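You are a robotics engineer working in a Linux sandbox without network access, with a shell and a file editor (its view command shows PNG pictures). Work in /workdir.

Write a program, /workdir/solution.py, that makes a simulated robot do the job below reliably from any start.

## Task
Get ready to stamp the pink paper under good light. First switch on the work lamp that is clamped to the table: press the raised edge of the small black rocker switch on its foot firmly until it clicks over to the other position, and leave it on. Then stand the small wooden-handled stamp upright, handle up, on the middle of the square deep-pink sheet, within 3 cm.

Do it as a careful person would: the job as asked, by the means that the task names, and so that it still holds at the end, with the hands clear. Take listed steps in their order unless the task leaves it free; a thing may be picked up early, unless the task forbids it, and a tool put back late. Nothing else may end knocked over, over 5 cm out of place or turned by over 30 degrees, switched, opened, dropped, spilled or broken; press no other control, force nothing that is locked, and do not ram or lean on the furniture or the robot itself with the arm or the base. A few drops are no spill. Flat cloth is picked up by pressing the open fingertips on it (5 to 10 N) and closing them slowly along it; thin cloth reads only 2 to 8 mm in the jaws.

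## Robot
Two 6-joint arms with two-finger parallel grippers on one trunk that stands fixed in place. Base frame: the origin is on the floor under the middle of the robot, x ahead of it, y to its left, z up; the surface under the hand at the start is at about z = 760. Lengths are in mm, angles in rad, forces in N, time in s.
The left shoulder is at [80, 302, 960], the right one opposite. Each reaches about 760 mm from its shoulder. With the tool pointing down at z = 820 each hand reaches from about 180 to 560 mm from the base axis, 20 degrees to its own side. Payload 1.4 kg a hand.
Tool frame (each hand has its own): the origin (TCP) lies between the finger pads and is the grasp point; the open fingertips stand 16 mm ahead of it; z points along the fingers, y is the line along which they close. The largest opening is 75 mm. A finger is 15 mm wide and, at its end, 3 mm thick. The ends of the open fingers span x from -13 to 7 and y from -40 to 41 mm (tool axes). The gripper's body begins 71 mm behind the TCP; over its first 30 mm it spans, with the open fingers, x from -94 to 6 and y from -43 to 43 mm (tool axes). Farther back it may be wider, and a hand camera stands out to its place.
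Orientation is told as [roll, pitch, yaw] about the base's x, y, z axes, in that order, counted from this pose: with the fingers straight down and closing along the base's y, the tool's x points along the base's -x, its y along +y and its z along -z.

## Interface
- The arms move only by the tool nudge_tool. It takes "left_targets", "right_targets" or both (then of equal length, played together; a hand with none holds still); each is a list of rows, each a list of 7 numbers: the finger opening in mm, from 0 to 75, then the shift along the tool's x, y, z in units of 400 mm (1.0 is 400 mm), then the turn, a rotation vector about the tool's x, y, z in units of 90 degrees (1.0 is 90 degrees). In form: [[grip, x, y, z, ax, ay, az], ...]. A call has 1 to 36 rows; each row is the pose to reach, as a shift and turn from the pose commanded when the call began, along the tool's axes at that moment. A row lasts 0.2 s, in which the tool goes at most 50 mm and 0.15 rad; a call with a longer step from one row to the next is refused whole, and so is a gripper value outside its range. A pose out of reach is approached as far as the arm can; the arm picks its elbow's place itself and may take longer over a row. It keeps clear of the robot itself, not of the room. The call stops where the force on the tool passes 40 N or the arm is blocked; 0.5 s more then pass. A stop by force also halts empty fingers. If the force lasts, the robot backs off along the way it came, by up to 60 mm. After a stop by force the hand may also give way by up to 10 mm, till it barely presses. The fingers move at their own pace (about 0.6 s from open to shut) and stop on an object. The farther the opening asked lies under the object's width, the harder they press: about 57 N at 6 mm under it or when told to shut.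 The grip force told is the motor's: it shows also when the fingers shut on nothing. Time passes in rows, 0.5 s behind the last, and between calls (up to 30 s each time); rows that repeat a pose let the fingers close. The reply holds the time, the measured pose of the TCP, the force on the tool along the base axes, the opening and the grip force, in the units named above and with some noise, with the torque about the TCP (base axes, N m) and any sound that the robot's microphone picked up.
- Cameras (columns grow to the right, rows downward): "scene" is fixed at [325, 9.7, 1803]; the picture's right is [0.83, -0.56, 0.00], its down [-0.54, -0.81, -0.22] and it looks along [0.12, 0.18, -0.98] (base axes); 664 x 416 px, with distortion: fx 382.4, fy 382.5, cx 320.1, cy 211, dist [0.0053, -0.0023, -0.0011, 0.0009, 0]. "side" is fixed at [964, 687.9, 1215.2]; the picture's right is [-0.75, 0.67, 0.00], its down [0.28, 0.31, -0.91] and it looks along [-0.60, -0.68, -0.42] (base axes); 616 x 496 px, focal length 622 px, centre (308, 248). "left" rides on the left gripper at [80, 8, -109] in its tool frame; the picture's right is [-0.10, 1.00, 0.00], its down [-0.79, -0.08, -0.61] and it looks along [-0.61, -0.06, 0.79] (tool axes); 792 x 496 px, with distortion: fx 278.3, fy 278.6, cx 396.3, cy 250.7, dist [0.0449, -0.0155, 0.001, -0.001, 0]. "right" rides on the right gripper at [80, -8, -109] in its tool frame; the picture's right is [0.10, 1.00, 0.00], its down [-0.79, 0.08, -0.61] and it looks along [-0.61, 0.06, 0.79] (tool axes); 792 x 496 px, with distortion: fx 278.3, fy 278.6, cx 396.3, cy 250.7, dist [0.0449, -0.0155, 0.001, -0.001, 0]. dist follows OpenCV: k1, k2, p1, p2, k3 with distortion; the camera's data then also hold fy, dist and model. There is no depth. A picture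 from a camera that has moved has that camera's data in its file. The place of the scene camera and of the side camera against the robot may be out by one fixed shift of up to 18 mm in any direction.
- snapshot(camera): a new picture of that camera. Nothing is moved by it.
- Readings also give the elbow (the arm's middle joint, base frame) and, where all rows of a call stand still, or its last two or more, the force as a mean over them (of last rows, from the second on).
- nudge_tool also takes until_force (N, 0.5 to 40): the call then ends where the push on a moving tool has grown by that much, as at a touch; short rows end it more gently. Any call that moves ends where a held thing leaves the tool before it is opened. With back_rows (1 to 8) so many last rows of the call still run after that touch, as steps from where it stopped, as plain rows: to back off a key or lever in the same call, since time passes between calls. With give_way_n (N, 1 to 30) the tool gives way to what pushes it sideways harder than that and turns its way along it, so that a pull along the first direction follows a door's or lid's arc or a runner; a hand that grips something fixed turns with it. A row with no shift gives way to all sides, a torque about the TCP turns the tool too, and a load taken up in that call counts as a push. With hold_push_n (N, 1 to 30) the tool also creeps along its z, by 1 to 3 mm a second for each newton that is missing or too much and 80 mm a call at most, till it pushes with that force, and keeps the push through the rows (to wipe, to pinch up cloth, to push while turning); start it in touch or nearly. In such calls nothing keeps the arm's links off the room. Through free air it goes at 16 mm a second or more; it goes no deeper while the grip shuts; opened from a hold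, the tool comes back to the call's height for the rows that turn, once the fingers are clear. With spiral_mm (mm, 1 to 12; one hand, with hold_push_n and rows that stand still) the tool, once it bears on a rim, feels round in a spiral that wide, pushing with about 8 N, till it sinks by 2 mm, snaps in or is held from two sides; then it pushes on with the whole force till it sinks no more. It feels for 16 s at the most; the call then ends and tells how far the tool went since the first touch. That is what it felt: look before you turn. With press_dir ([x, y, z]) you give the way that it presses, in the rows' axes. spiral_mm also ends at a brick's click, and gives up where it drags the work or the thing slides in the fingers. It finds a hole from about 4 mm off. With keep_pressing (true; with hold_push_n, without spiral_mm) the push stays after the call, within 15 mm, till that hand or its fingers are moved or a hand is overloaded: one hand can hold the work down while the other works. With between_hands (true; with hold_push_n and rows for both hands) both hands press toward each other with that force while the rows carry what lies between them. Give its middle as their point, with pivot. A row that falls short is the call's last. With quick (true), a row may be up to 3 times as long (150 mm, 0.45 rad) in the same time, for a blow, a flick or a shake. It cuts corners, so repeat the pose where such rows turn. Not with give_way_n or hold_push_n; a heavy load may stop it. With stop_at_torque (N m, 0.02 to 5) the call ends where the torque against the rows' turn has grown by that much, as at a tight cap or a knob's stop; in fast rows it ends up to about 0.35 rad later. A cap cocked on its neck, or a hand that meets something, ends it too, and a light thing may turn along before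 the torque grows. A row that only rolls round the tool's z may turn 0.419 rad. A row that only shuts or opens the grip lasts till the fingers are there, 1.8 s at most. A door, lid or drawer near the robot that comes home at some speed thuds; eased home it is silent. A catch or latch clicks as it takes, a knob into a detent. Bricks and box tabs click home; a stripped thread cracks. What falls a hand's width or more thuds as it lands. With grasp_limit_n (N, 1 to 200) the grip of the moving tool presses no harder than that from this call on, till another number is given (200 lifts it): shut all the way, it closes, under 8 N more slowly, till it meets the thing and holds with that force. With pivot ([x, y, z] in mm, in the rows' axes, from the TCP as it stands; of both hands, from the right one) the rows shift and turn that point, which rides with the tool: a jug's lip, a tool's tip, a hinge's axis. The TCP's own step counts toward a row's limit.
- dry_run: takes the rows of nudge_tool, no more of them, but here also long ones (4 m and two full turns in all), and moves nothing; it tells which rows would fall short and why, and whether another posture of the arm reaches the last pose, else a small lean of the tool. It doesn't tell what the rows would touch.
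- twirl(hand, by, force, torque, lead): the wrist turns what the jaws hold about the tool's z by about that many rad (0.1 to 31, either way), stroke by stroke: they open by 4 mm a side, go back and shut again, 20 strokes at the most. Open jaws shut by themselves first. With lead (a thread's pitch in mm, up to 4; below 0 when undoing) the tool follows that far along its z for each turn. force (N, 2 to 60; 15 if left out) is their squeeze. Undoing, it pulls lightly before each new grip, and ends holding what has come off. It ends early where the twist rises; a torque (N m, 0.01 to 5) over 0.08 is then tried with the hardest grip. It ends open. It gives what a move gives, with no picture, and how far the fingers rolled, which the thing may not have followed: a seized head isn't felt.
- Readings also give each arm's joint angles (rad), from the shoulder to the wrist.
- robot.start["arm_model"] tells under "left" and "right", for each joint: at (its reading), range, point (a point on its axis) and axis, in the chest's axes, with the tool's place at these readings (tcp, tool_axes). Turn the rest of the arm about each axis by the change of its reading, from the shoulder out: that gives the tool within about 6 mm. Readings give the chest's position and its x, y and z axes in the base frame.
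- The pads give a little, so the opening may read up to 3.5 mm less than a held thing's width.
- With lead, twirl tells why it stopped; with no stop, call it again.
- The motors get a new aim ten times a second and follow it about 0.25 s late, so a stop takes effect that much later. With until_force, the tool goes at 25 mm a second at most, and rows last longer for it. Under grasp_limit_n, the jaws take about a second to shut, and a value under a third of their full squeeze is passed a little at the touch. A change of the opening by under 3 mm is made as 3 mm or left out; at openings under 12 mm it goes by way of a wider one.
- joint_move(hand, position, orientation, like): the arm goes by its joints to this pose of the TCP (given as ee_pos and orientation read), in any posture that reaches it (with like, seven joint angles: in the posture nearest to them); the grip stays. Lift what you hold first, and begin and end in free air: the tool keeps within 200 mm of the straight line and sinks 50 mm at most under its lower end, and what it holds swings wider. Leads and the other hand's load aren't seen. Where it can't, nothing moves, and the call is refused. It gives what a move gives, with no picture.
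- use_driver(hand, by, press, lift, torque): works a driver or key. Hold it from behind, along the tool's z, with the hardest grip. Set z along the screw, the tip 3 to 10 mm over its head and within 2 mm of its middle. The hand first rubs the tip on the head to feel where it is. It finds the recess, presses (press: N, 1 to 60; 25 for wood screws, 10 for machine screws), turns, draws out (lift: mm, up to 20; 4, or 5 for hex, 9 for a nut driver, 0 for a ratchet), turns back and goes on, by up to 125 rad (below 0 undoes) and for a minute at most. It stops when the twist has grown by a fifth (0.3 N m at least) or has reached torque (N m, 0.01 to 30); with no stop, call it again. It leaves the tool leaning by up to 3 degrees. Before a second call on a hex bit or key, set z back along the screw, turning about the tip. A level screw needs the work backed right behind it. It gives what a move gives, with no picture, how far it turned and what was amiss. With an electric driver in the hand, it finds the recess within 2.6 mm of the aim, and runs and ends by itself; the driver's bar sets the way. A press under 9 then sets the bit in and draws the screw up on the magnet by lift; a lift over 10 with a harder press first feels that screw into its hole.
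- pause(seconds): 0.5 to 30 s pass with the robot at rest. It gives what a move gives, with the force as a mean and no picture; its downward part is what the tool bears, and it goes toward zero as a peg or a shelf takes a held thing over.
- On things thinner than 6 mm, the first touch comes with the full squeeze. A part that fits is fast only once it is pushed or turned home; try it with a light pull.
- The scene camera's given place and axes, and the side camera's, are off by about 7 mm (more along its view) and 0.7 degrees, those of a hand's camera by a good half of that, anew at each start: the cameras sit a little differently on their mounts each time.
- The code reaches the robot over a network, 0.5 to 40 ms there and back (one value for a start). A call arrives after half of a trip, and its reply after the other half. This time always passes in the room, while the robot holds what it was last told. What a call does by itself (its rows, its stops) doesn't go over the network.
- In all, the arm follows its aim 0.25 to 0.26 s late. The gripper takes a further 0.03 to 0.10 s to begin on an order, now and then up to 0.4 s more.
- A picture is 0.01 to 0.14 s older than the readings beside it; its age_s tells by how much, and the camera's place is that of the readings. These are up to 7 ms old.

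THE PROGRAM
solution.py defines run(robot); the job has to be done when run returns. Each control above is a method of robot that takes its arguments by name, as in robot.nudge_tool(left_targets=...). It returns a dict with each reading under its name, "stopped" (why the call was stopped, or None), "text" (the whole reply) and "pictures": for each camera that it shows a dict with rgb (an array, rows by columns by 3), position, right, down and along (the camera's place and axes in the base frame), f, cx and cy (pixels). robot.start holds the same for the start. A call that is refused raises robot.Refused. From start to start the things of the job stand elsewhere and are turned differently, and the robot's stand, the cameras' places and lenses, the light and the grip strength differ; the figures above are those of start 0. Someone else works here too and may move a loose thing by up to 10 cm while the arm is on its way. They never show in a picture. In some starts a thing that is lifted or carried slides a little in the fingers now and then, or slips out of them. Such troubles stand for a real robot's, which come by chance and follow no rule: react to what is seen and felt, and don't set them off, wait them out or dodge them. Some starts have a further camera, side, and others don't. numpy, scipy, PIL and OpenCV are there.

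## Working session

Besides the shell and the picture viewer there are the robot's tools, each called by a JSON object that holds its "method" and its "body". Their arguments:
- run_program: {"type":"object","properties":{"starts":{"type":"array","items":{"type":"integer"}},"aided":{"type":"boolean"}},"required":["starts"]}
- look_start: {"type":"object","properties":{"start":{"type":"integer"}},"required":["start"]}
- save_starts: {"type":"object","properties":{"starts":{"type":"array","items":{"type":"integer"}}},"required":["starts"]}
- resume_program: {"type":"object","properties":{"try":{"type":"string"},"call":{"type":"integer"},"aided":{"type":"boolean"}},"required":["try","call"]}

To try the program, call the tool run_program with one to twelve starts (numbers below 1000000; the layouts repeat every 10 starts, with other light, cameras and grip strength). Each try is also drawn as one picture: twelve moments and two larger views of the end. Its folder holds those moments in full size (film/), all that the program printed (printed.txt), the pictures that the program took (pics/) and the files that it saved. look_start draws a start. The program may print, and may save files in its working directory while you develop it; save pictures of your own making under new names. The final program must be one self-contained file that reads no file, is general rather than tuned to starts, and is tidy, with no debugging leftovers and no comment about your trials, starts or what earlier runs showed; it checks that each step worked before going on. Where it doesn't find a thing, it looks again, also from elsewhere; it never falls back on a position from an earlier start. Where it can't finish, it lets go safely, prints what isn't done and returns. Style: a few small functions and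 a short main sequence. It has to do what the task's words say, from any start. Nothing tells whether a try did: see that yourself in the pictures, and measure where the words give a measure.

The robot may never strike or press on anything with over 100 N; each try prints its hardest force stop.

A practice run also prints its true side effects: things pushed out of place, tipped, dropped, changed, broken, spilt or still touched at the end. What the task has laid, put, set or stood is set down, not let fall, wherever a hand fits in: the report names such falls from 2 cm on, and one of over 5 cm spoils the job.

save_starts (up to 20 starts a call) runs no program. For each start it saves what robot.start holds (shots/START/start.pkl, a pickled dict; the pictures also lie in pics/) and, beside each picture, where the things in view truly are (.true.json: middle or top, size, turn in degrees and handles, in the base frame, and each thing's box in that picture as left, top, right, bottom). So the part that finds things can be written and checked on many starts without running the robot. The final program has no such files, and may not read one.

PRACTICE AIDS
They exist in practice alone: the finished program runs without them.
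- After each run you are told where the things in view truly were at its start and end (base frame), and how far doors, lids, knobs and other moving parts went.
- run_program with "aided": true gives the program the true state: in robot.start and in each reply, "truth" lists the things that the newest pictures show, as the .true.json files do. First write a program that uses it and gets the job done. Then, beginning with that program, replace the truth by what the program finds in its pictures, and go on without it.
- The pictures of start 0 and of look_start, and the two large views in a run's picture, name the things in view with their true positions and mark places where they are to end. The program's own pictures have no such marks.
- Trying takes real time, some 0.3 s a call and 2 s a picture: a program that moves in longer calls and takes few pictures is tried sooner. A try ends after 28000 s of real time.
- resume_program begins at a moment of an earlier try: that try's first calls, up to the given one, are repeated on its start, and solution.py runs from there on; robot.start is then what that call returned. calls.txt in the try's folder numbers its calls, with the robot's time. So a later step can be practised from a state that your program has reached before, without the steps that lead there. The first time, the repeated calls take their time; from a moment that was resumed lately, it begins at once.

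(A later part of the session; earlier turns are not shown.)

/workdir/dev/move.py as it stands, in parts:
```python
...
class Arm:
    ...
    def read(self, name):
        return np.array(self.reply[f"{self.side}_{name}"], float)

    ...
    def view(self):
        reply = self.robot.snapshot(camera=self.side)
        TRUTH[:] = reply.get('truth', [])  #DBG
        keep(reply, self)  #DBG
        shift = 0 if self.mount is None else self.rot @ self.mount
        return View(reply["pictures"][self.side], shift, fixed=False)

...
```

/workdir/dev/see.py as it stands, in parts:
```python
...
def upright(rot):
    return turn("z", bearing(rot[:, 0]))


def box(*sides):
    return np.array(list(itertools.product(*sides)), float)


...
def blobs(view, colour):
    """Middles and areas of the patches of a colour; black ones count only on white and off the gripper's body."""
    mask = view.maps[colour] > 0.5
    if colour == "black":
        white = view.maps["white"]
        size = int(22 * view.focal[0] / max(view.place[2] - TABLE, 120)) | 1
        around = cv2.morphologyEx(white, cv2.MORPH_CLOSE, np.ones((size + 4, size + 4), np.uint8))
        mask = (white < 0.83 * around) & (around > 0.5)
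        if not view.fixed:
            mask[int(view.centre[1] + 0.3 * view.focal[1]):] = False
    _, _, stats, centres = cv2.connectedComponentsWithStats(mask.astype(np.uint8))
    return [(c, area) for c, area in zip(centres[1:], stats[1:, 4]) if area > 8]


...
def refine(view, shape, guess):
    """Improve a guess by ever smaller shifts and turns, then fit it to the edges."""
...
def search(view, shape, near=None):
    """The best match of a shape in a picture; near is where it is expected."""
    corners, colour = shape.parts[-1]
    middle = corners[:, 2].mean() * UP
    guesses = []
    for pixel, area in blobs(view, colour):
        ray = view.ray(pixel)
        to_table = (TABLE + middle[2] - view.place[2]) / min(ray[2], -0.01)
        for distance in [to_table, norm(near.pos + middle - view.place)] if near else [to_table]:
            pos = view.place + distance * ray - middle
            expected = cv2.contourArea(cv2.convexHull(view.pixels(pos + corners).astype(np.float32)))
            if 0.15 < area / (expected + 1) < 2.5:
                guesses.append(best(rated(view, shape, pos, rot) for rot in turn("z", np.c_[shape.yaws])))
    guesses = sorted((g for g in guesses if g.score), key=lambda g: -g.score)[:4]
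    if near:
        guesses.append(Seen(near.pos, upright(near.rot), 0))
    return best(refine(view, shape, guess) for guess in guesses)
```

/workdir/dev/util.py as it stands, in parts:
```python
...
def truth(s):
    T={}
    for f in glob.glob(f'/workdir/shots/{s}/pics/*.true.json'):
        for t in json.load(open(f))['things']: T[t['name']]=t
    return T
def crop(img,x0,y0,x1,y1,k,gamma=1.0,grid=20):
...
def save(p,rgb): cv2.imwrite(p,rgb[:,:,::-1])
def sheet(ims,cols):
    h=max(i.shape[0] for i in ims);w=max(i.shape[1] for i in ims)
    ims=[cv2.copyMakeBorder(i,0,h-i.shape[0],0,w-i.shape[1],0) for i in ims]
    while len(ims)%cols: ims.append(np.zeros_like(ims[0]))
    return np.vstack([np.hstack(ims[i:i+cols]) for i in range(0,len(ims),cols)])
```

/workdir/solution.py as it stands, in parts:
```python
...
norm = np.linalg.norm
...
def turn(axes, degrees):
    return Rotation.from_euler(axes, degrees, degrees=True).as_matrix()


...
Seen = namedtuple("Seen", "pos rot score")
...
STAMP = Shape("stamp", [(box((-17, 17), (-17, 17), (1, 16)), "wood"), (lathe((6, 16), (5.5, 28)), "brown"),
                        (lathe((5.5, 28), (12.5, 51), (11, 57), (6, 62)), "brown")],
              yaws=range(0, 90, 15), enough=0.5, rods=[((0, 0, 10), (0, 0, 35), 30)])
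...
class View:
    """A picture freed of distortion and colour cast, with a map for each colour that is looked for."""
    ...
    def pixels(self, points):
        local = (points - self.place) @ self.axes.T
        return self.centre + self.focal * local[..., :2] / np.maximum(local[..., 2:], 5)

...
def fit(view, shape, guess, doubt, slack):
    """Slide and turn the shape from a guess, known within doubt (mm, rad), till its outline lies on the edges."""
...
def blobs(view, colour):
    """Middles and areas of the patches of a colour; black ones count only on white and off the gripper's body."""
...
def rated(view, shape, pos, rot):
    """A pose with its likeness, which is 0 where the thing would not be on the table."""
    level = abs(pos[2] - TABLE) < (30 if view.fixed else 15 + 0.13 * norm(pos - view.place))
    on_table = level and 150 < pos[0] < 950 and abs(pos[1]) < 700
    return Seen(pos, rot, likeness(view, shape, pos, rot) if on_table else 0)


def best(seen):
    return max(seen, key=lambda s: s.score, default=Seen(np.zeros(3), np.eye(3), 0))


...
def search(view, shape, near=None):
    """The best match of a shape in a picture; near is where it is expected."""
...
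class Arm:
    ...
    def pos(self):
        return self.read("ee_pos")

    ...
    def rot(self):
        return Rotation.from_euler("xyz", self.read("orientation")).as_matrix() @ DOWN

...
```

```bash
cd /workdir && sed -n 314,345p solution.py && cat > /tmp/c7.py <<'E'
import glob, json, sys, numpy as np, cv2
from PIL import Image, ImageDraw
sys.path.insert(0,'/workdir'); sys.dont_write_bytecode=True
import solution as S
def load(f,fixed):
    d=json.load(open(f[:-4]+'.json')); d=d.get('camera',d) if isinstance(d.get('camera'),dict) else d
    d['rgb']=np.array(Image.open(f).convert('RGB')); return S.View(d,fixed=fixed), d
P='runs/027_start1007/pics/'
v,_=load(P+'031_scene.png',True); t=S.search(v,S.STAMP); print(t.pos,t.score)
ims=[]
for n in ('033_right','036_right','042_right','045_right'):
    v,d=load(P+n+'.png',False)
    s=S.search(v,S.STAMP,t); print(n,v.place.round(),s.pos.round(),round(float(s.score),2), 'dist',np.linalg.norm(s.pos-t.pos).round(1))
    im=Image.fromarray(d['rgb']); ImageDraw.Draw(im).text((4,4),n,fill=(255,0,0)); ims.append(np.array(im))
Image.fromarray(np.vstack([np.hstack(ims[:2]),np.hstack(ims[2:])])).save('dev/look_1007.png')
E
python3 /tmp/c7.py
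```

```text
        return Rotation.from_euler("xyz", self.read("orientation")).as_matrix() @ DOWN

    def view(self):
        reply = self.robot.snapshot(camera=self.side)
        shift = 0 if self.mount is None else self.rot @ self.mount
        return View(reply["pictures"][self.side], shift, fixed=False)

    def nudge(self, rows, **options):
        options[f"{self.side}_targets"] = [[self.grip, *row] for row in rows]
        self.reply = self.robot.nudge_tool(**options)
        self.heard += self.reply.get("heard") or ""
        balls, radii, _ = body(self.base, self.pos, self.rot[None], self.grip)
        self.room[self.side] = [(b, b, r + 25) for b, r in zip(balls[0], radii)]
        if self.reply["stopped"]:
            raise Failed(f"the {self.side} arm was {self.reply['stopped']}")

    def move(self, pos, rot):
        """One straight move, slow with a load."""
        shift = self.rot.T @ (pos - self.pos)
        spin = Rotation.from_matrix(self.rot.T @ rot).as_rotvec()
        count = max(norm(shift) / 30, norm(spin) / 0.1) * (2 if self.taken_at else 1)
        shares = [*np.linspace(0, 1, int(min(count, 33)) + 2)[1:], 1, 1]
        self.nudge(np.outer(shares, np.append(shift / 400, spin / (np.pi / 2))).tolist())

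    def push(self, force, seconds, slant):
        """Creep down till the tool pushes with this force, slanting inward as a leaning hand would skid outward."""
        out = unit((self.pos - self.base) * FLAT)
        way = self.rot.T @ unit(-UP - slant * dot(self.rot[:, 2], out) * out)
        self.nudge([[0] * 6] * (5 * seconds), hold_push_n=force, press_dir=way.tolist())

    def margins(self, pos, rot, grip):
        """For each pose, the distances to spare from the room and from the joint limits."""
[370.79381467 -30.97740469 757.1143819 ] 0.771671244236014
033_right [ 243. -224.  933.] [355.  -1. 754.] 0.0 dist 34.0
036_right [ 230. -163.  856.] [362. -17. 767.] 0.9 dist 18.9
042_right [ 233. -157.  864.] [362. -17. 766.] 0.91 dist 18.4
045_right [ 242. -131.  841.] [364. -16. 766.] 0.92 dist 18.2
```

View /workdir/dev/look_1007.png

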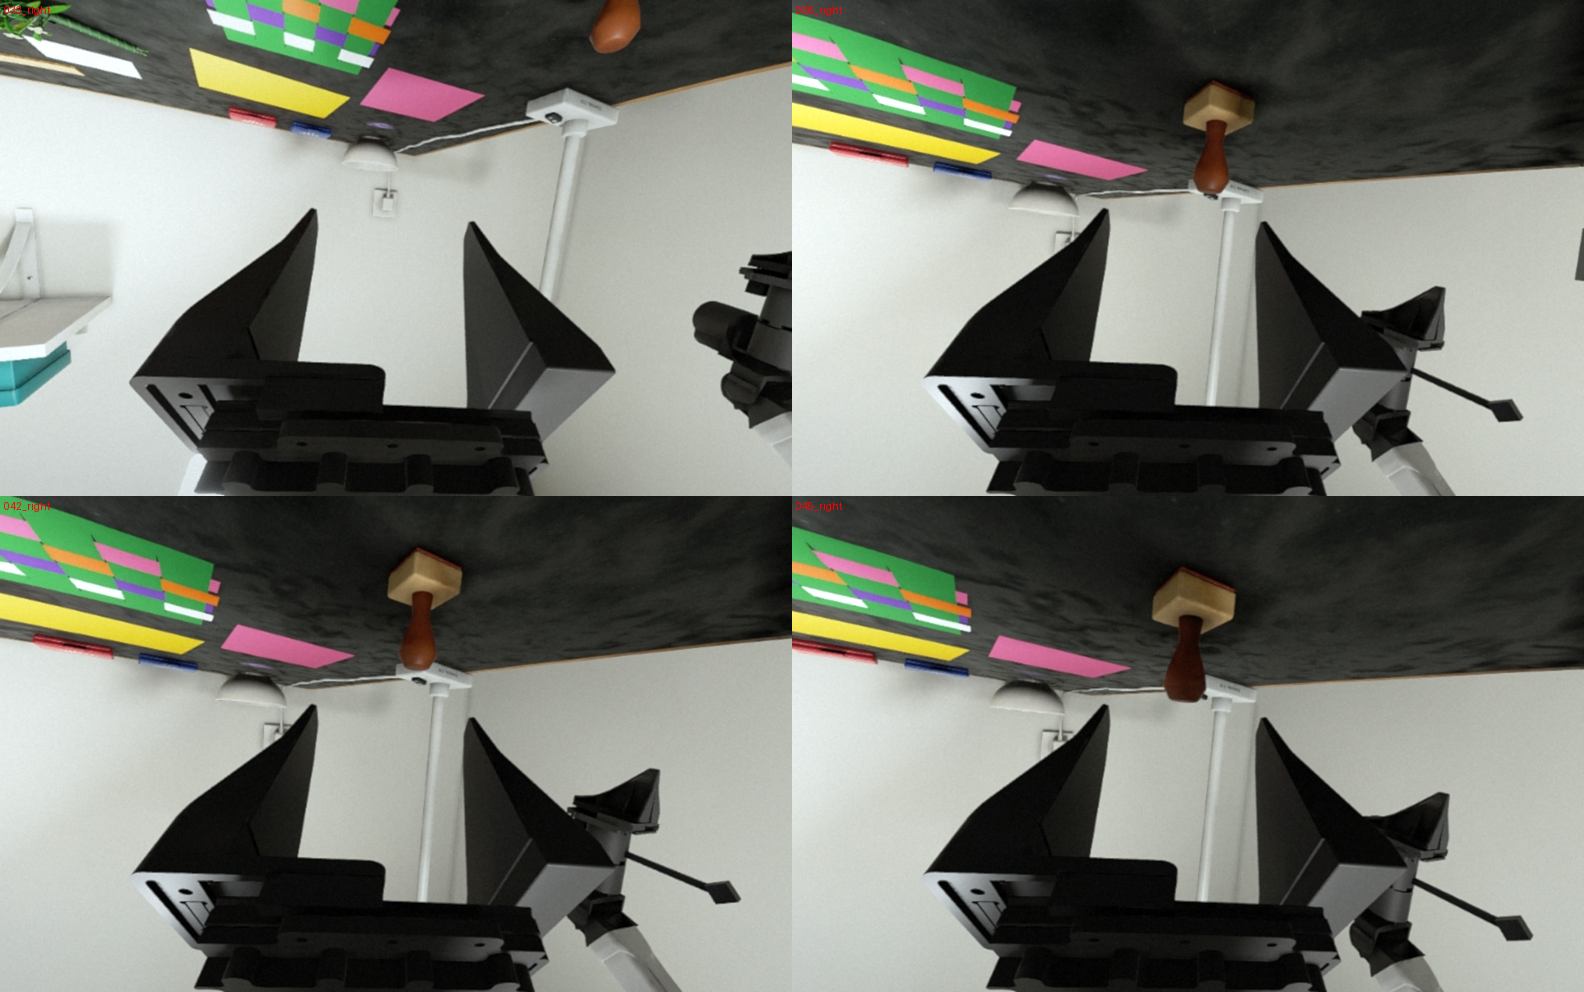

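{"method": "save_starts", "body": {"starts": [1007]}}

```text
shots/1007: start.pkl, pics/000_scene.true.json, pics/000_right.true.json, pics/000_left.true.json, pics/000_side.true.json
```

```bash
cd /workdir && cat runs/027_start1007/pics/036_right.json; echo; ls dev; cat dev/final.sh
```

```text
{"position": [230.2, -163.1, 855.7], "right": [-0.6932, 0.7157, -0.085], "down": [-0.113, 0.0086, 0.9936], "along": [0.7118, 0.6984, 0.075], "f": 278.3, "cx": 396.3, "cy": 250.7, "fy": 278.6, "dist": [0.0449, -0.0155, 0.001, -0.001, 0], "model": "radial", "age_s": 0.101}
crop.py
cube.py
dbg.py
dims.py
e2.py
e3.py
e4.py
ends_027.png
errs.py
exp1.py
final.sh
final_v1.py
fing.py
fp.py
gal.py
hues.py
job.py
job_v2.py
job_v3.py
job_v4.py
kin.py
lg.sh
look_1007.png
mk.sh
move.py
move_v1.py
move_v2.py
move_v3.py
move_v4.py
ov.py
pr.sh
rim.py
rv.py
second_looks.png
see.py
see_v1.py
see_v2.py
see_v3.py
see_v4.py
sm.sh
t1.py
t10.py
t11.py
t12.py
t13.py
t14.py
t15.py
t16.py
t2.py
t3.py
t4.py
t5.py
t6.py
t7.py
t8.py
t9.py
tgrid.py
tp2.py
tplan.py
track.py
tsee.py
tsee2.py
util.py
#!/bin/bash
cd /workdir/dev; cat see.py move.py job.py | grep -v '#DBG$' > ../solution.py; python3 -m py_compile ../solution.py && wc -l ../solution.py
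awk 'length>120{print "LONG",NR,length}' ../solution.py; grep -n "log(\|TRUTH\|truth\|open(" ../solution.py; python3 -m pyflakes ../solution.py 2>/dev/null
```

```bash
cd /workdir && cat > /tmp/c7b.py <<'E'
import glob, json, sys, pickle, numpy as np, cv2
from PIL import Image, ImageDraw
sys.path.insert(0,'/workdir'); sys.dont_write_bytecode=True
import solution as S
from scipy.spatial.transform import Rotation as R
np.set_printoptions(precision=1,suppress=True)
st=pickle.load(open('shots/1007/start.pkl','rb'))
p=st['pictures']['right']; rot=R.from_euler('xyz',st['right_orientation']).as_matrix()@S.DOWN
A=np.array([p['right'],p['down'],p['along']])@rot; c=rot.T@(np.array(p['position'])-st['right_ee_pos'])
def load(f):
    d=json.load(open(f[:-4]+'.json')); d['rgb']=np.array(Image.open(f).convert('RGB')); return d
def tool(d):
    r=R.from_matrix(np.array([d['right'],d['down'],d['along']]).T@A).as_matrix(); return np.array(d['position'])-r@c, r
P='runs/027_start1007/pics/'
t=S.search(S.View(load(P+'031_scene.png')),S.STAMP)
d=load(P+'033_right.png'); pos,r=tool(d)
f=S.fit(S.View(d,fixed=False),S.FINGERS,S.Seen(pos,r,0),[6,6,6,.005,.005,.005],8); m=r.T@(pos-f.pos); print('mount',m,f.score)
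d=load(P+'036_right.png'); pos,r=tool(d)
rng=np.random.default_rng(0)
for k in range(8):
    v=S.View(d,r@m+(rng.normal(0,.3,3) if k else 0),fixed=False)
    s=S.search(v,S.STAMP,t); print(s.pos,round(float(s.score),2),np.linalg.norm(s.pos-t.pos).round(1))
v=S.View(d,r@m,fixed=False)
corners,colour=S.STAMP.parts[-1]; middle=corners[:,2].mean()*S.UP
for pixel,area in S.blobs(v,colour):
    ray=v.ray(pixel); tt=(S.TABLE+middle[2]-v.place[2])/min(ray[2],-.01)
    for dist in (tt,np.linalg.norm(t.pos+middle-v.place)):
        q=v.place+dist*ray-middle
        e=cv2.contourArea(cv2.convexHull(v.pixels(q+corners).astype(np.float32)))
        g=S.best(S.rated(v,S.STAMP,q,ro) for ro in S.turn('z',np.c_[S.STAMP.yaws]))
        print(pixel,area,round(dist),q,round(area/(e+1),2),round(float(g.score),2))
E
python3 /tmp/c7b.py
```

```text
mount [-5.2  2.3  4.8] 0.5730142055229701
[365.9 -10.7 768.2] 0.9 23.6
[366.  -10.8 768.4] 0.9 23.6
[366.  -10.9 768.4] 0.9 23.5
[366.3 -10.5 768. ] 0.9 23.7
[365.6 -10.9 768.3] 0.9 23.5
[365.2 -10.8 767.9] 0.9 23.5
[365.7 -10.9 768.2] 0.9 23.5
[366.1 -10.4 768.2] 0.9 23.8
[427.1  91.6] 252 110 [300.7 -83.1 760. ] 0.04 0.0
[427.1  91.6] 252 193 [350.5 -28.1 724.3] 0.12 0.0
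[227.3 117. ] 29 173 [ 396.3 -121.3  760. ] 0.01 0.0
[227.3 117. ] 29 193 [ 414.8 -117.2  754.5] 0.01 0.0
[420.4 160.2] 1790 198 [363.2 -14.5 760. ] 1.18 0.25
[420.4 160.2] 1790 193 [359.7 -18.4 761.3] 1.12 0.0
[224.4 123.6] 24 185 [ 409.  -119.7  760. ] 0.01 0.0
[224.4 123.6] 24 193 [ 416.1 -118.2  758.1] 0.01 0.0
```

```bash
cd /workdir && cat >> /tmp/c7b.py <<'E'
print('larger perturbations of the camera place')
for k in range(24):
    e=rng.normal(0,1.5,3)
    v=S.View(d,r@m+e,fixed=False)
    s=S.search(v,S.STAMP,t); print(e,s.pos,round(float(s.score),2),np.linalg.norm(s.pos-t.pos).round(1))
E
python3 /tmp/c7b.py | sed -n '/larger/,$p'; cat dev/util.py | head -60; cat dev/tsee2.py; nproc
```

```text
larger perturbations of the camera place
[ 2.  -1.   0.5] [368.  -11.8 768.8] 0.9 22.6
[ 1.4  0.1 -1.1] [367.3 -10.6 767.1] 0.9 23.0
[-1.4 -0.7  0.3] [364.5 -11.5 768.6] 0.9 23.5
[-1.5 -0.3 -0.2] [364.4 -11.1 768. ] 0.9 23.6
[0.8 0.3 0.5] [366.7 -10.5 768.8] 0.9 24.0
[-1.  -0.2  1.2] [364.9 -11.  769.4] 0.9 24.2
[ 2.2 -1.9  2.3] [368.1 -12.7 770.5] 0.9 22.9
[2.  1.2 0.4] [367.9  -9.6 768.7] 0.9 24.5
[-0.5  2.2  2.9] [365.5  -8.6 771.2] 0.9 27.0
[2.7 2.  0.5] [368.6  -8.8 768.8] 0.9 25.2
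[-1.8 -0.   1. ] [364.1 -10.8 769.2] 0.9 24.5
[-1.9  0.6  0.6] [364.  -10.2 768.9] 0.9 24.9
[ 1.  -1.8 -1. ] [367.  -12.6 767.3] 0.9 21.4
[-0.7 -1.8  2.6] [365.3 -12.5 770.9] 0.9 23.7
[-0.7  0.5 -0.4] [365.2 -10.3 767.9] 0.9 24.0
[2.4 2.  1. ] [368.3  -8.8 769.2] 0.9 25.4
[-3.3  0.1  1. ] [362.6 -10.7 769.3] 0.9 25.0
[ 1.5 -0.9  2.7] [367.4 -11.7 771. ] 0.9 24.0
[-2.  -1.   1.4] [363.9 -11.8 769.7] 0.9 23.9
[0.1 3.  0.3] [366.   -7.8 768.5] 0.9 26.3
[-0.9 -0.6 -1.6] [365.  -11.3 766.6] 0.9 22.6
[-1.9  0.9  0.9] [364.   -9.8 769.1] 0.9 25.3
[ 1.9 -1.1  2.5] [367.9 -11.9 770.8] 0.9 23.6
[-0.4  2.4 -0.6] [338.1 -21.3 763.1] 0.0 34.6
import cv2, numpy as np, json, glob, pickle
def load(path):
    path=path.replace('.png','')
    c=json.load(open(path+'.json'))
    for k in ('position','right','down','along'): c[k]=np.array(c[k],float)
    c['rgb']=cv2.imread(path+'.png')[:,:,::-1].copy()
    return c
def K(c): return np.array([[c['f'],0,c['cx']],[0,c.get('fy',c['f']),c['cy']],[0,0,1.]])
def D(c): return np.array(c.get('dist') if c.get('dist') is not None else [0]*5,float)
def RC(c): return np.array([c['right'],c['down'],c['along']]).T
def proj(c,P):
    P=np.asarray(P,float).reshape(-1,3)
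    q=(P-c['position'])@RC(c)
    return cv2.projectPoints(q,np.zeros(3),np.zeros(3),K(c),D(c))[0].reshape(-1,2)
def ray(c,uv):
    n=cv2.undistortPoints(np.asarray(uv,float).reshape(-1,1,2),K(c),D(c)).reshape(-1,2)
    return np.c_[n,np.ones(len(n))]@RC(c).T
def hit(c,uv,z):
    r=ray(c,uv); return c['position']+r*((z-c['position'][2])/r[:,2:3])
def tri(pairs):
    A=np.zeros((3,3));b=np.zeros(3)
    for c,uv in pairs:
        r=ray(c,uv)[0]; r/=np.linalg.norm(r); M=np.eye(3)-np.outer(r,r); A+=M;b+=M@c['position']
    return np.linalg.solve(A,b)
def truth(s):
    T={}
    for f in glob.glob(f'/workdir/shots/{s}/pics/*.true.json'):
        for t in json.load(open(f))['things']: T[t['name']]=t
    return T
def crop(img,x0,y0,x1,y1,k,gamma=1.0,grid=20):
    im=img[y0:y1,x0:x1]
    im=(255*(im/255.)**gamma).astype(np.uint8)
    im=cv2.resize(im,None,fx=k,fy=k,interpolation=cv2.INTER_CUBIC)
    if grid:
        for x in range((x0//grid+1)*grid,x1,grid):
            X=int((x-x0+.5)*k); cv2.line(im,(X,0),(X,8),(0,255,255),1); cv2.putText(im,str(x),(X-10,20),0,.35,(0,255,255),1)
        for y in range((y0//grid+1)*grid,y1,grid):
            Y=int((y-y0+.5)*k); cv2.line(im,(0,Y),(8,Y),(0,255,255),1); cv2.putText(im,str(y),(10,Y+4),0,.35,(0,255,255),1)
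    return im
def save(p,rgb): cv2.imwrite(p,rgb[:,:,::-1])
def sheet(ims,cols):
    h=max(i.shape[0] for i in ims);w=max(i.shape[1] for i in ims)
    ims=[cv2.copyMakeBorder(i,0,h-i.shape[0],0,w-i.shape[1],0) for i in ims]
    while len(ims)%cols: ims.append(np.zeros_like(ims[0]))
    return np.vstack([np.hstack(ims[i:i+cols]) for i in range(0,len(ims),cols)])
from util import *
import see, sys
from multiprocessing import Pool
np.set_printoptions(precision=0,suppress=True,linewidth=220)
SH=(('lamp switch',see.LAMP),('star stamp',see.STAMP),('pink sheet',see.SHEET))
def one(s):
    T={**truth(s%10),**truth(s)}; out=[]
    for cam in('scene','left','right'):
        c=load(f'../shots/{s}/pics/000_{cam}'); v=see.View(c,0,cam=='scene')
        for name,shape in SH:
            r=see.search(v,shape); e=r.pos-np.r_[T[name]['centre'][:2],760]
            out.append((s,cam,name,r.score,shape.enough,e,see.bearing(r.rot[:,0])))
    return out
if __name__=='__main__':
    with Pool(2) as p: R=sum(p.map(one,range(40,100)),[])
    for name,_ in SH:
        print(name)
        sc=[r for r in R if r[2]==name and r[1]=='scene']
        print('  scene scores',sorted(round(r[3],2) for r in sc)[:25])
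        print('  scene missed',[(r[0],round(r[3],2),int(np.linalg.norm(r[5]))) for r in sc if r[3]<=r[4]])
        print('  scene max err',sorted(int(np.linalg.norm(r[5])) for r in sc if r[3]>r[4])[-6:])
        print('  false',[(r[0],r[1],round(r[3],2),r[5]) for r in R if r[2]==name and r[3]>0.7*r[4] and np.linalg.norm(r[5])>60])
        if name=='lamp switch': print('  yaw',sorted(int(r[6]) for r in R if r[2]==name and r[3]>r[4]))
        print('  none at start',[s for s in range(40,100) if not any(r[3]>r[4] for r in R if r[0]==s and r[2]==name)])
2
```

```bash
cd /workdir/dev && cat > tnear.py <<'E'
from util import *
import see as S, sys, os
from multiprocessing import Pool
def search(view, shape, near, mode):
    colour = shape.parts[-1][1]
    corners = shape.parts[-1][0] if mode=='old' else np.vstack([c for c,k in shape.parts if k==colour])
    middle = corners[:, 2].mean() * S.UP
    guesses = []
    for pixel, area in S.blobs(view, colour):
        ray = view.ray(pixel)
        to_table = (S.TABLE + middle[2] - view.place[2]) / min(ray[2], -0.01)
        for distance in [to_table, S.norm(near.pos + middle - view.place)] if near else [to_table]:
            pos = view.place + distance * ray - middle
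            expected = cv2.contourArea(cv2.convexHull(view.pixels(pos + corners).astype(np.float32)))
            if 0.15 < area / (expected + 1) < 2.5:
                guesses.append(S.best(S.rated(view, shape, pos, rot) for rot in S.turn("z", np.c_[shape.yaws])))
    guesses = sorted((g for g in guesses if g.score), key=lambda g: -g.score)[:4]
    g0=guesses[0].score if guesses else 0
    if near:
        guesses.append(S.Seen(near.pos, S.upright(near.rot), 0))
    return S.best(S.refine(view, shape, guess) for guess in guesses), g0
def cases():
    out=[]
    for run in sorted(glob.glob('../runs/02[5-7]_start*')):
        fs=sorted(glob.glob(run+'/pics/*.png'))
        sc=[i for i,f in enumerate(fs) if 'scene' in f and int(os.path.basename(f)[:3])>15]
        if sc: out.append((fs[sc[-1]],fs[sc[-1]+1:sc[-1]+3]+fs[-1:]))
    return out
def one(case):
    rng=np.random.default_rng(1); out=[]
    v=S.View(load(case[0])); t=S.search(v,S.STAMP); sh=S.search(v,S.SHEET)
    for i,f in enumerate(case[1]):
        c=load(f); t0=sh if i==2 else t
        res={'old':[],'new':[]}
        for k in range(6):
            v=S.View(c,rng.normal(0,4,3),False); near=t0._replace(pos=t0.pos+rng.normal(0,6,3))
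            for m in res:
                s,g=search(v,S.STAMP,near,m); res[m].append((s.score,g))
        out.append((f,{m:np.array(r) for m,r in res.items()}))
    return out
if __name__=='__main__':
    with Pool(2) as p: R=sum(p.map(one,cases(),1),[])
    tot={'old':0,'new':0}; n=0
    for f,r in R:
        if max(r['old'][:,0].max(),r['new'][:,0].max())>0.65:
            n+=6
            for m in tot: tot[m]+=(r[m][:,0]<0.5).sum()
            print(f[8:],*(f"{m}: miss {(r[m][:,0]<0.5).sum()} min {r[m][:,0].min():.2f} guess {r[m][:,1].min():.2f}/{r[m][:,1].mean():.2f} |" for m in tot))
    print(n,tot)
E
export OMP_NUM_THREADS=1 OPENBLAS_NUM_THREADS=1; time python3 tnear.py
```

```text
025_start41/pics/034_left.png old: miss 0 min 0.80 guess 0.41/0.44 | new: miss 0 min 0.80 guess 0.77/0.77 |
025_start41/pics/037_left.png old: miss 0 min 0.83 guess 0.42/0.47 | new: miss 0 min 0.83 guess 0.75/0.76 |
025_start41/pics/063_left.png old: miss 4 min 0.00 guess 0.00/0.00 | new: miss 0 min 0.76 guess 0.46/0.48 |
025_start44/pics/032_right.png old: miss 0 min 0.88 guess 0.39/0.45 | new: miss 0 min 0.89 guess 0.70/0.76 |
025_start44/pics/035_right.png old: miss 0 min 0.87 guess 0.38/0.42 | new: miss 0 min 0.86 guess 0.73/0.77 |
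025_start44/pics/060_right.png old: miss 2 min 0.00 guess 0.00/0.00 | new: miss 2 min 0.00 guess 0.00/0.00 |
025_start49/pics/037_left.png old: miss 0 min 0.88 guess 0.52/0.55 | new: miss 0 min 0.88 guess 0.66/0.68 |
025_start49/pics/039_left.png old: miss 0 min 0.88 guess 0.55/0.57 | new: miss 0 min 0.89 guess 0.65/0.71 |
025_start49/pics/065_left.png old: miss 0 min 0.74 guess 0.00/0.14 | new: miss 0 min 0.78 guess 0.45/0.48 |
025_start50/pics/036_left.png old: miss 0 min 0.94 guess 0.00/0.17 | new: miss 0 min 0.94 guess 0.74/0.78 |
025_start50/pics/039_left.png old: miss 1 min 0.00 guess 0.00/0.15 | new: miss 0 min 0.92 guess 0.72/0.78 |
025_start50/pics/065_left.png old: miss 0 min 0.69 guess 0.00/0.00 | new: miss 0 min 0.69 guess 0.00/0.17 |
025_start53/pics/030_right.png old: miss 0 min 0.83 guess 0.39/0.41 | new: miss 0 min 0.83 guess 0.71/0.76 |
025_start53/pics/033_right.png old: miss 0 min 0.89 guess 0.30/0.48 | new: miss 0 min 0.89 guess 0.76/0.81 |
025_start53/pics/061_right.png old: miss 6 min 0.00 guess 0.00/0.00 | new: miss 0 min 0.75 guess 0.44/0.47 |
025_start67/pics/036_right.png old: miss 0 min 0.79 guess 0.76/0.76 | new: miss 0 min 0.79 guess 0.64/0.65 |
025_start67/pics/069_left.png old: miss 0 min 0.70 guess 0.39/0.44 | new: miss 0 min 0.71 guess 0.67/0.69 |
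025_start72/pics/034_left.png old: miss 0 min 0.85 guess 0.45/0.47 | new: miss 0 min 0.85 guess 0.76/0.76 |
025_start72/pics/037_left.png old: miss 0 min 0.89 guess 0.41/0.44 | new: miss 0 min 0.89 guess 0.79/0.80 |
025_start72/pics/062_left.png old: miss 1 min 0.00 guess 0.00/0.00 | new: miss 1 min 0.00 guess 0.00/0.10 |
025_start75/pics/033_left.png old: miss 0 min 0.89 guess 0.60/0.62 | new: miss 0 min 0.89 guess 0.81/0.82 |
025_start75/pics/036_left.png old: miss 0 min 0.90 guess 0.46/0.54 | new: miss 0 min 0.90 guess 0.81/0.83 |
025_start88/pics/033_left.png old: miss 0 min 0.93 guess 0.51/0.53 | new: miss 0 min 0.93 guess 0.79/0.81 |
025_start88/pics/036_left.png old: miss 0 min 0.94 guess 0.36/0.45 | new: miss 0 min 0.94 guess 0.78/0.81 |
025_start88/pics/062_left.png old: miss 4 min 0.00 guess 0.00/0.00 | new: miss 0 min 0.73 guess 0.25/0.26 |
025_start99/pics/037_left.png old: miss 0 min 0.85 guess 0.61/0.61 | new: miss 0 min 0.85 guess 0.55/0.56 |
025_start99/pics/039_left.png old: miss 0 min 0.86 guess 0.61/0.63 | new: miss 0 min 0.86 guess 0.51/0.57 |
025_start99/pics/065_left.png old: miss 0 min 0.80 guess 0.31/0.35 | new: miss 0 min 0.80 guess 0.59/0.63 |
026_start42/pics/059_left.png old: miss 0 min 0.89 guess 0.43/0.45 | new: miss 0 min 0.89 guess 0.74/0.78 |
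026_start42/pics/061_left.png old: miss 0 min 0.89 guess 0.31/0.40 | new: miss 0 min 0.89 guess 0.74/0.79 |
026_start42/pics/087_left.png old: miss 5 min 0.00 guess 0.00/0.00 | new: miss 5 min 0.00 guess 0.00/0.00 |
026_start46/pics/054_right.png old: miss 0 min 0.89 guess 0.00/0.24 | new: miss 0 min 0.89 guess 0.81/0.84 |
026_start46/pics/057_right.png old: miss 1 min 0.00 guess 0.00/0.12 | new: miss 0 min 0.91 guess 0.73/0.78 |
026_start46/pics/083_right.png old: miss 2 min 0.00 guess 0.00/0.00 | new: miss 0 min 0.74 guess 0.27/0.33 |
026_start60/pics/060_left.png old: miss 0 min 0.88 guess 0.00/0.17 | new: miss 0 min 0.88 guess 0.80/0.83 |
026_start60/pics/063_left.png old: miss 0 min 0.90 guess 0.00/0.04 | new: miss 0 min 0.90 guess 0.68/0.75 |
026_start60/pics/089_left.png old: miss 3 min 0.00 guess 0.00/0.00 | new: miss 0 min 0.74 guess 0.27/0.31 |
027_start1000/pics/029_left.png old: miss 0 min 0.90 guess 0.00/0.00 | new: miss 0 min 0.90 guess 0.80/0.83 |
027_start1000/pics/032_left.png old: miss 0 min 0.92 guess 0.00/0.00 | new: miss 0 min 0.92 guess 0.69/0.75 |
027_start1000/pics/055_left.png old: miss 3 min 0.00 guess 0.00/0.00 | new: miss 3 min 0.00 guess 0.00/0.00 |
027_start1001/pics/034_left.png old: miss 0 min 0.87 guess 0.38/0.43 | new: miss 0 min 0.87 guess 0.80/0.83 |
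027_start1001/pics/037_left.png old: miss 0 min 0.84 guess 0.35/0.38 | new: miss 0 min 0.84 guess 0.73/0.78 |
027_start1001/pics/063_left.png old: miss 0 min 0.72 guess 0.20/0.24 | new: miss 0 min 0.77 guess 0.51/0.55 |
027_start1002/pics/034_left.png old: miss 0 min 0.87 guess 0.48/0.50 | new: miss 0 min 0.87 guess 0.76/0.77 |
027_start1002/pics/037_left.png old: miss 0 min 0.91 guess 0.41/0.46 | new: miss 0 min 0.91 guess 0.79/0.80 |
027_start1002/pics/060_left.png old: miss 1 min 0.00 guess 0.00/0.00 | new: miss 1 min 0.00 guess 0.00/0.11 |
027_start1003/pics/032_right.png old: miss 0 min 0.84 guess 0.33/0.35 | new: miss 0 min 0.84 guess 0.72/0.78 |
027_start1003/pics/035_right.png old: miss 0 min 0.90 guess 0.00/0.29 | new: miss 0 min 0.90 guess 0.74/0.80 |
027_start1003/pics/061_right.png old: miss 4 min 0.00 guess 0.00/0.00 | new: miss 0 min 0.78 guess 0.42/0.51 |
027_start1004/pics/032_right.png old: miss 0 min 0.89 guess 0.40/0.46 | new: miss 0 min 0.89 guess 0.68/0.76 |
027_start1004/pics/035_right.png old: miss 0 min 0.86 guess 0.38/0.41 | new: miss 0 min 0.86 guess 0.74/0.79 |
027_start1004/pics/063_right.png old: miss 1 min 0.00 guess 0.00/0.00 | new: miss 1 min 0.00 guess 0.00/0.00 |
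027_start1005/pics/044_left.png old: miss 0 min 0.90 guess 0.58/0.60 | new: miss 0 min 0.90 guess 0.78/0.81 |
027_start1005/pics/047_left.png old: miss 0 min 0.89 guess 0.41/0.51 | new: miss 0 min 0.89 guess 0.74/0.77 |
027_start1005/pics/071_left.png old: miss 6 min 0.00 guess 0.00/0.00 | new: miss 3 min 0.00 guess 0.00/0.11 |
027_start1006/pics/038_right.png old: miss 0 min 0.89 guess 0.34/0.37 | new: miss 0 min 0.89 guess 0.80/0.81 |
027_start1006/pics/041_right.png old: miss 0 min 0.90 guess 0.00/0.13 | new: miss 0 min 0.90 guess 0.63/0.73 |
027_start1006/pics/064_right.png old: miss 0 min 0.84 guess 0.00/0.14 | new: miss 0 min 0.84 guess 0.53/0.58 |
027_start1007/pics/042_right.png old: miss 0 min 0.91 guess 0.25/0.32 | new: miss 0 min 0.91 guess 0.84/0.90 |
027_start1007/pics/045_right.png old: miss 0 min 0.92 guess 0.00/0.25 | new: miss 0 min 0.92 guess 0.84/0.88 |
027_start1007/pics/069_right.png old: miss 4 min 0.00 guess 0.00/0.00 | new: miss 0 min 0.77 guess 0.35/0.39 |
027_start1008/pics/042_left.png old: miss 0 min 0.83 guess 0.44/0.45 | new: miss 0 min 0.83 guess 0.74/0.76 |
027_start1008/pics/044_left.png old: miss 0 min 0.85 guess 0.36/0.40 | new: miss 0 min 0.85 guess 0.77/0.79 |
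027_start1008/pics/068_left.png old: miss 0 min 0.73 guess 0.38/0.43 | new: miss 0 min 0.73 guess 0.75/0.75 |
027_start1009/pics/033_left.png old: miss 0 min 0.91 guess 0.53/0.55 | new: miss 0 min 0.91 guess 0.69/0.73 |
027_start1009/pics/035_left.png old: miss 0 min 0.93 guess 0.54/0.58 | new: miss 0 min 0.93 guess 0.63/0.68 |
027_start1009/pics/059_left.png old: miss 1 min 0.00 guess 0.00/0.00 | new: miss 0 min 0.74 guess 0.30/0.33 |
402 {'old': np.int64(49), 'new': np.int64(16)}
real	1m15.608s
user	2m24.178s
sys	0m0.666s
```

```bash
cd /workdir/dev && cat > tnear2.py <<'E'
from tnear import *
np.set_printoptions(precision=1,suppress=True)
ims=[]
for f in ['025_start44/pics/060_right','026_start42/pics/087_left','027_start1000/pics/055_left','027_start1005/pics/071_left','027_start1004/pics/063_right','027_start1002/pics/060_left']:
    run='../runs/'+f.split('/')[0]; sc=sorted(glob.glob(run+'/pics/*scene.png'))[-1]
    sh=S.search(S.View(load(sc)),S.SHEET)
    v=S.View(load('../runs/'+f),0,False)
    s=S.best(search(v,S.STAMP,sh._replace(pos=sh.pos+d),'new')[0] for d in S.box((-6,6),(-6,6),(-6,6)))
    print(f,'sheet',sh.pos,'stamp',s.pos,round(s.score,2),'cam',v.place)
    corners=np.vstack([c for c,k in S.STAMP.parts if k=='brown']); middle=corners[:,2].mean()*S.UP
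    print('   true middle px',v.pixels(s.pos+middle))
    for pixel,area in S.blobs(v,'brown'):
        if S.norm(pixel-v.pixels(s.pos+middle))>60: continue
        ray=v.ray(pixel); tt=(S.TABLE+middle[2]-v.place[2])/min(ray[2],-.01)
        for dist in (tt,S.norm(sh.pos+middle-v.place)):
            q=v.place+dist*ray-middle
            e=cv2.contourArea(cv2.convexHull(v.pixels(q+corners).astype(np.float32)))
            g=S.best(S.rated(v,S.STAMP,q,ro) for ro in S.turn('z',np.c_[S.STAMP.yaws]))
            print('   ',pixel,area,round(dist),q,round(area/(e+1),2),round(float(g.score),2))
    c=v.pixels(s.pos+30*S.UP).astype(int); x0,y0=max(c[0]-70,0),max(c[1]-70,0)
    a=np.clip(v.rgb,0,255).astype(np.uint8); b=np.stack([v.maps['brown'],v.maps['wood'],v.maps['pink']],-1).astype(np.uint8)*255
    ims.append(np.vstack([crop(i,x0,y0,x0+140,y0+140,2,grid=0) for i in (a,b)]))
save('tmp.png',sheet(ims,6))
E
python3 tnear2.py
```

```text
025_start44/pics/060_right sheet [ 725.4 -132.6  752.6] stamp [ 704.3 -139.5  739.6] 0.69 cam [ 499.6 -211.4  882.2]
   true middle px [407.7  82.6]
    [407.   65.2] 2384 176 [ 646.3 -160.2  760. ] 0.65 0.0
    [407.   65.2] 2384 255 [ 712.8 -137.   722.8] 1.38 0.0
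026_start42/pics/087_left sheet [613.1  48.4 762.9] stamp [629.7  44.9 770.6] 0.69 cam [450.  152.2 945. ]
   true middle px [386.7 152.5]
    [389.7 140.3] 1519 253 [629.6  47.9 760. ] 1.26 0.0
    [389.7 140.3] 1519 240 [620.1  53.4 767.6] 1.13 0.0
027_start1000/pics/055_left sheet [771.6 220.3 747.9] stamp [756.6 220.7 765.1] 0.7 cam [539.8 246.5 895.8]
   true middle px [391.5 101.7]
    [388.9  85.9] 2230 226 [743.3 222.  760. ] 1.1 0.0
    [388.9  85.9] 2230 257 [771.  218.6 747. ] 1.42 0.0
027_start1005/pics/071_left sheet [621.5  65.2 762.8] stamp [630.6  43.8 779.3] 0.72 cam [446.4 135.6 955.8]
   true middle px [386.6 138.8]
    [389.  125.6] 1637 266 [640.9  41.8 760. ] 1.42 0.19
    [389.  125.6] 1637 243 [623.8  50.  773.6] 1.19 0.0
027_start1004/pics/063_right sheet [ 726.8 -125.4  761.4] stamp [ 729.4 -127.2  741.4] 0.73 cam [ 515.8 -208.8  881.2]
   true middle px [413.3 100.3]
    [413.9  85.9] 2133 186 [ 672.2 -148.6  760. ] 0.71 0.0
    [413.9  85.9] 2133 240 [ 717.9 -131.   736.4] 1.19 0.0
027_start1002/pics/060_left sheet [619.   55.4 766.3] stamp [631.9  60.3 764.6] 0.71 cam [440.8 149.  940.8]
   true middle px [405.  151.9]
    [408.1 141.5] 1475 247 [626.1  66.  760. ] 1.16 0.0
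    [408.1 141.5] 1475 242 [622.4  67.7 762.9] 1.12 0.0
```

View /workdir/dev/tmp.png

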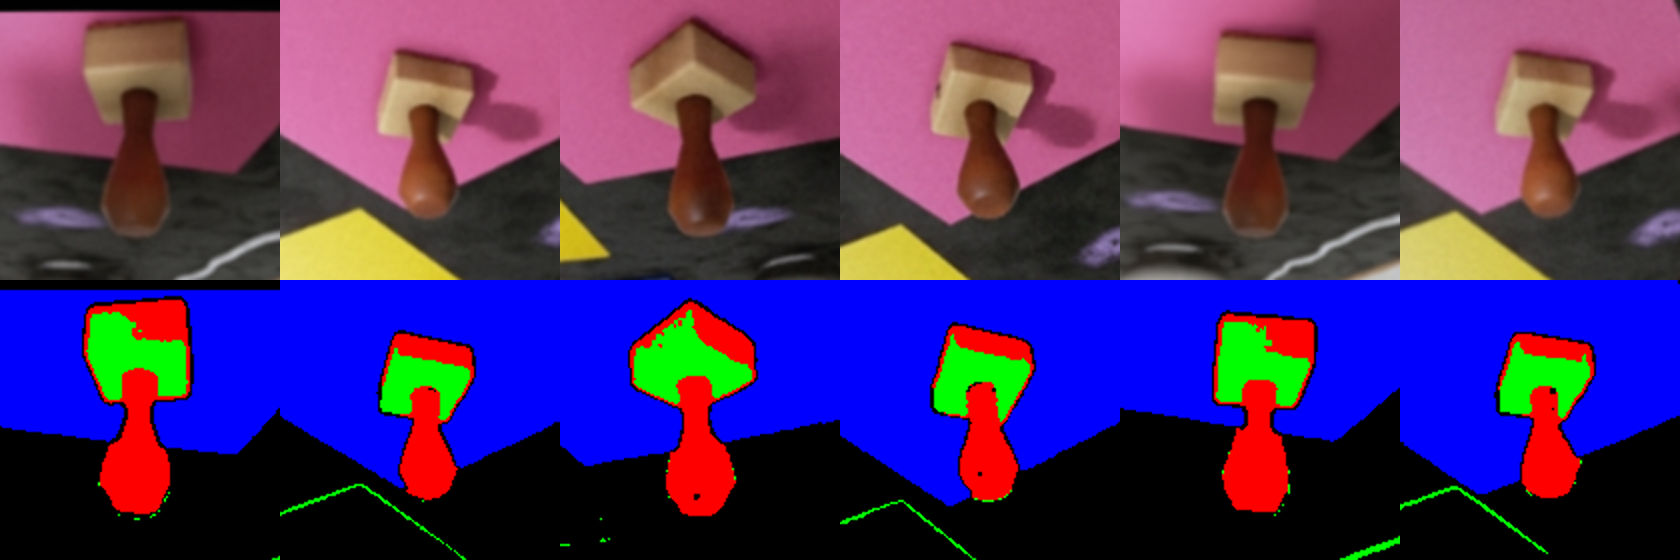

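```bash
cd /workdir/dev && cp see.py see_v5.py && python3 - <<'E'
s=open('see.py').read()
old='''            mask[int(view.centre[1] + 0.3 * view.focal[1]):] = False
'''
new=old+'''    elif not view.fixed:  # part patches that only a thin fringe joins
        mask = cv2.morphologyEx(view.maps[colour], cv2.MORPH_OPEN, np.ones((3, 3), np.uint8))
'''
assert s.count(old)==1; s=s.replace(old,new)
old='''    corners, colour = shape.parts[-1]
'''
new='''    colour = shape.parts[-1][1]
    corners = np.vstack([part for part, shade in shape.parts if shade == colour])
'''
assert s.count(old)==1; s=s.replace(old,new)
open('see.py','w').write(s)
E
diff see_v5.py see.py
cat > tboth.py <<'E'
from util import *
import see as N, see_v5 as O, os
from tnear import cases
from multiprocessing import Pool
def one(case):
    rng=np.random.default_rng(1); out=[]
    v=O.View(load(case[0])); t=O.search(v,O.STAMP); sh=O.search(v,O.SHEET)
    for i,f in enumerate(case[1]):
        c=load(f); t0=sh if i==2 else t; res=[]
        for k in range(6):
            v=O.View(c,rng.normal(0,4,3),False); near=t0._replace(pos=t0.pos+rng.normal(0,6,3))
            res.append([M.search(v,M.STAMP,near).score for M in (O,N)]+[M.search(v,M.SHEET,sh).score if k<2 else np.nan for M in (O,N)])
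        out.append((f,np.array(res)))
    return out
def start(s):
    T={**truth(s%10),**truth(s)}; out=[]
    for cam in('scene','left','right'):
        v=O.View(load(f'../shots/{s}/pics/000_{cam}'),0,cam=='scene')
        for name,a in (('star stamp','STAMP'),('pink sheet','SHEET')):
            rs=[M.search(v,getattr(M,a)) for M in (O,N)]
            out.append((s,cam,a,[r.score for r in rs],[np.linalg.norm(r.pos[:2]-T[name]['centre'][:2]) for r in rs]))
    return out
if __name__=='__main__':
    with Pool(2) as p: R=sum(p.map(one,cases(),1),[]); Q=sum(p.map(start,range(40,100)),[])
    A=np.vstack([r for f,r in R if r[:,:2].max()>0.65]); print('stamp',len(A),'misses old/new',(A[:,:2]<0.5).sum(0))
    print([(f[8:],r[:,1].round(2)) for f,r in R if r[:,:2].max()>0.65 and r[:,1].min()<0.5])
    B=np.vstack([r[:2,2:] for f,r in R if r[:2,2:].max()>0.6]); print('sheet',len(B),'misses old/new',(B<0.48).sum(0))
    for a,e in (('STAMP',.5),('SHEET',.6)):
        for cams in (('scene',),('left','right')):
            q=[x for x in Q if x[2]==a and x[1] in cams]; sc=np.array([x[3] for x in q]); er=np.array([x[4] for x in q])
            print(a,cams,'found',(sc>e).sum(0),'of',len(q),'max err',np.where(sc>e,er,0).max(0).round(),'lost',[(x[0],x[1],np.round(x[3],2)) for x in q if x[3][0]>e>=x[3][1]],'false',[(x[0],x[1],np.round(x[3],2)) for x in q if x[3][1]>.7*e and x[4][1]>70])
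E
export OMP_NUM_THREADS=1 OPENBLAS_NUM_THREADS=1; time python3 tboth.py
```

```text
193a194,195
>     elif not view.fixed:  # part patches that only a thin fringe joins
>         mask = cv2.morphologyEx(view.maps[colour], cv2.MORPH_OPEN, np.ones((3, 3), np.uint8))
223c225,226
<     corners, colour = shape.parts[-1]
---
>     colour = shape.parts[-1][1]
>     corners = np.vstack([part for part, shade in shape.parts if shade == colour])
stamp 408 misses old/new [55  0]
[]
sheet 122 misses old/new [0 0]
STAMP ('scene',) found [58 58] of 60 max err [33. 33.] lost [] false []
STAMP ('left', 'right') found [90 90] of 120 max err [43. 43.] lost [] false []
SHEET ('scene',) found [60 60] of 60 max err [41. 41.] lost [] false []
SHEET ('left', 'right') found [94 93] of 120 max err [105. 105.] lost [(44, 'left', array([0.62, 0.59])), (86, 'left', array([0.66, 0.59]))] false [(41, 'left', array([0.47, 0.47])), (42, 'left', array([0.  , 0.49])), (46, 'left', array([0.69, 0.69])), (55, 'left', array([0.49, 0.49])), (61, 'left', array([0.43, 0.43])), (65, 'right', array([0.95, 0.95])), (71, 'left', array([0.48, 0.48])), (75, 'left', array([0.48, 0.47])), (76, 'left', array([0.64, 0.64])), (77, 'left', array([0.49, 0.49])), (85, 'left', array([0.48, 0.48])), (86, 'left', array([0.66, 0.59])), (88, 'right', array([0.66, 0.66])), (92, 'left', array([0.42, 0.42])), (95, 'left', array([0.47, 0.47])), (96, 'left', array([0.56, 0.68]))]
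real	2m1.389s
user	3m52.750s
sys	0m0.691s
```

```bash
cd /workdir && dev/final.sh; diff dev/final_v1.py solution.py; cp solution.py dev/final_v2.py; ls runs | grep -c "start20[0-9][0-9]$"
```

```text
689 ../solution.py
193a194,195
>     elif not view.fixed:  # part patches that only a thin fringe joins
>         mask = cv2.morphologyEx(view.maps[colour], cv2.MORPH_OPEN, np.ones((3, 3), np.uint8))
223c225,226
<     corners, colour = shape.parts[-1]
---
>     colour = shape.parts[-1][1]
>     corners = np.vstack([part for part, shade in shape.parts if shade == colour])
0
```

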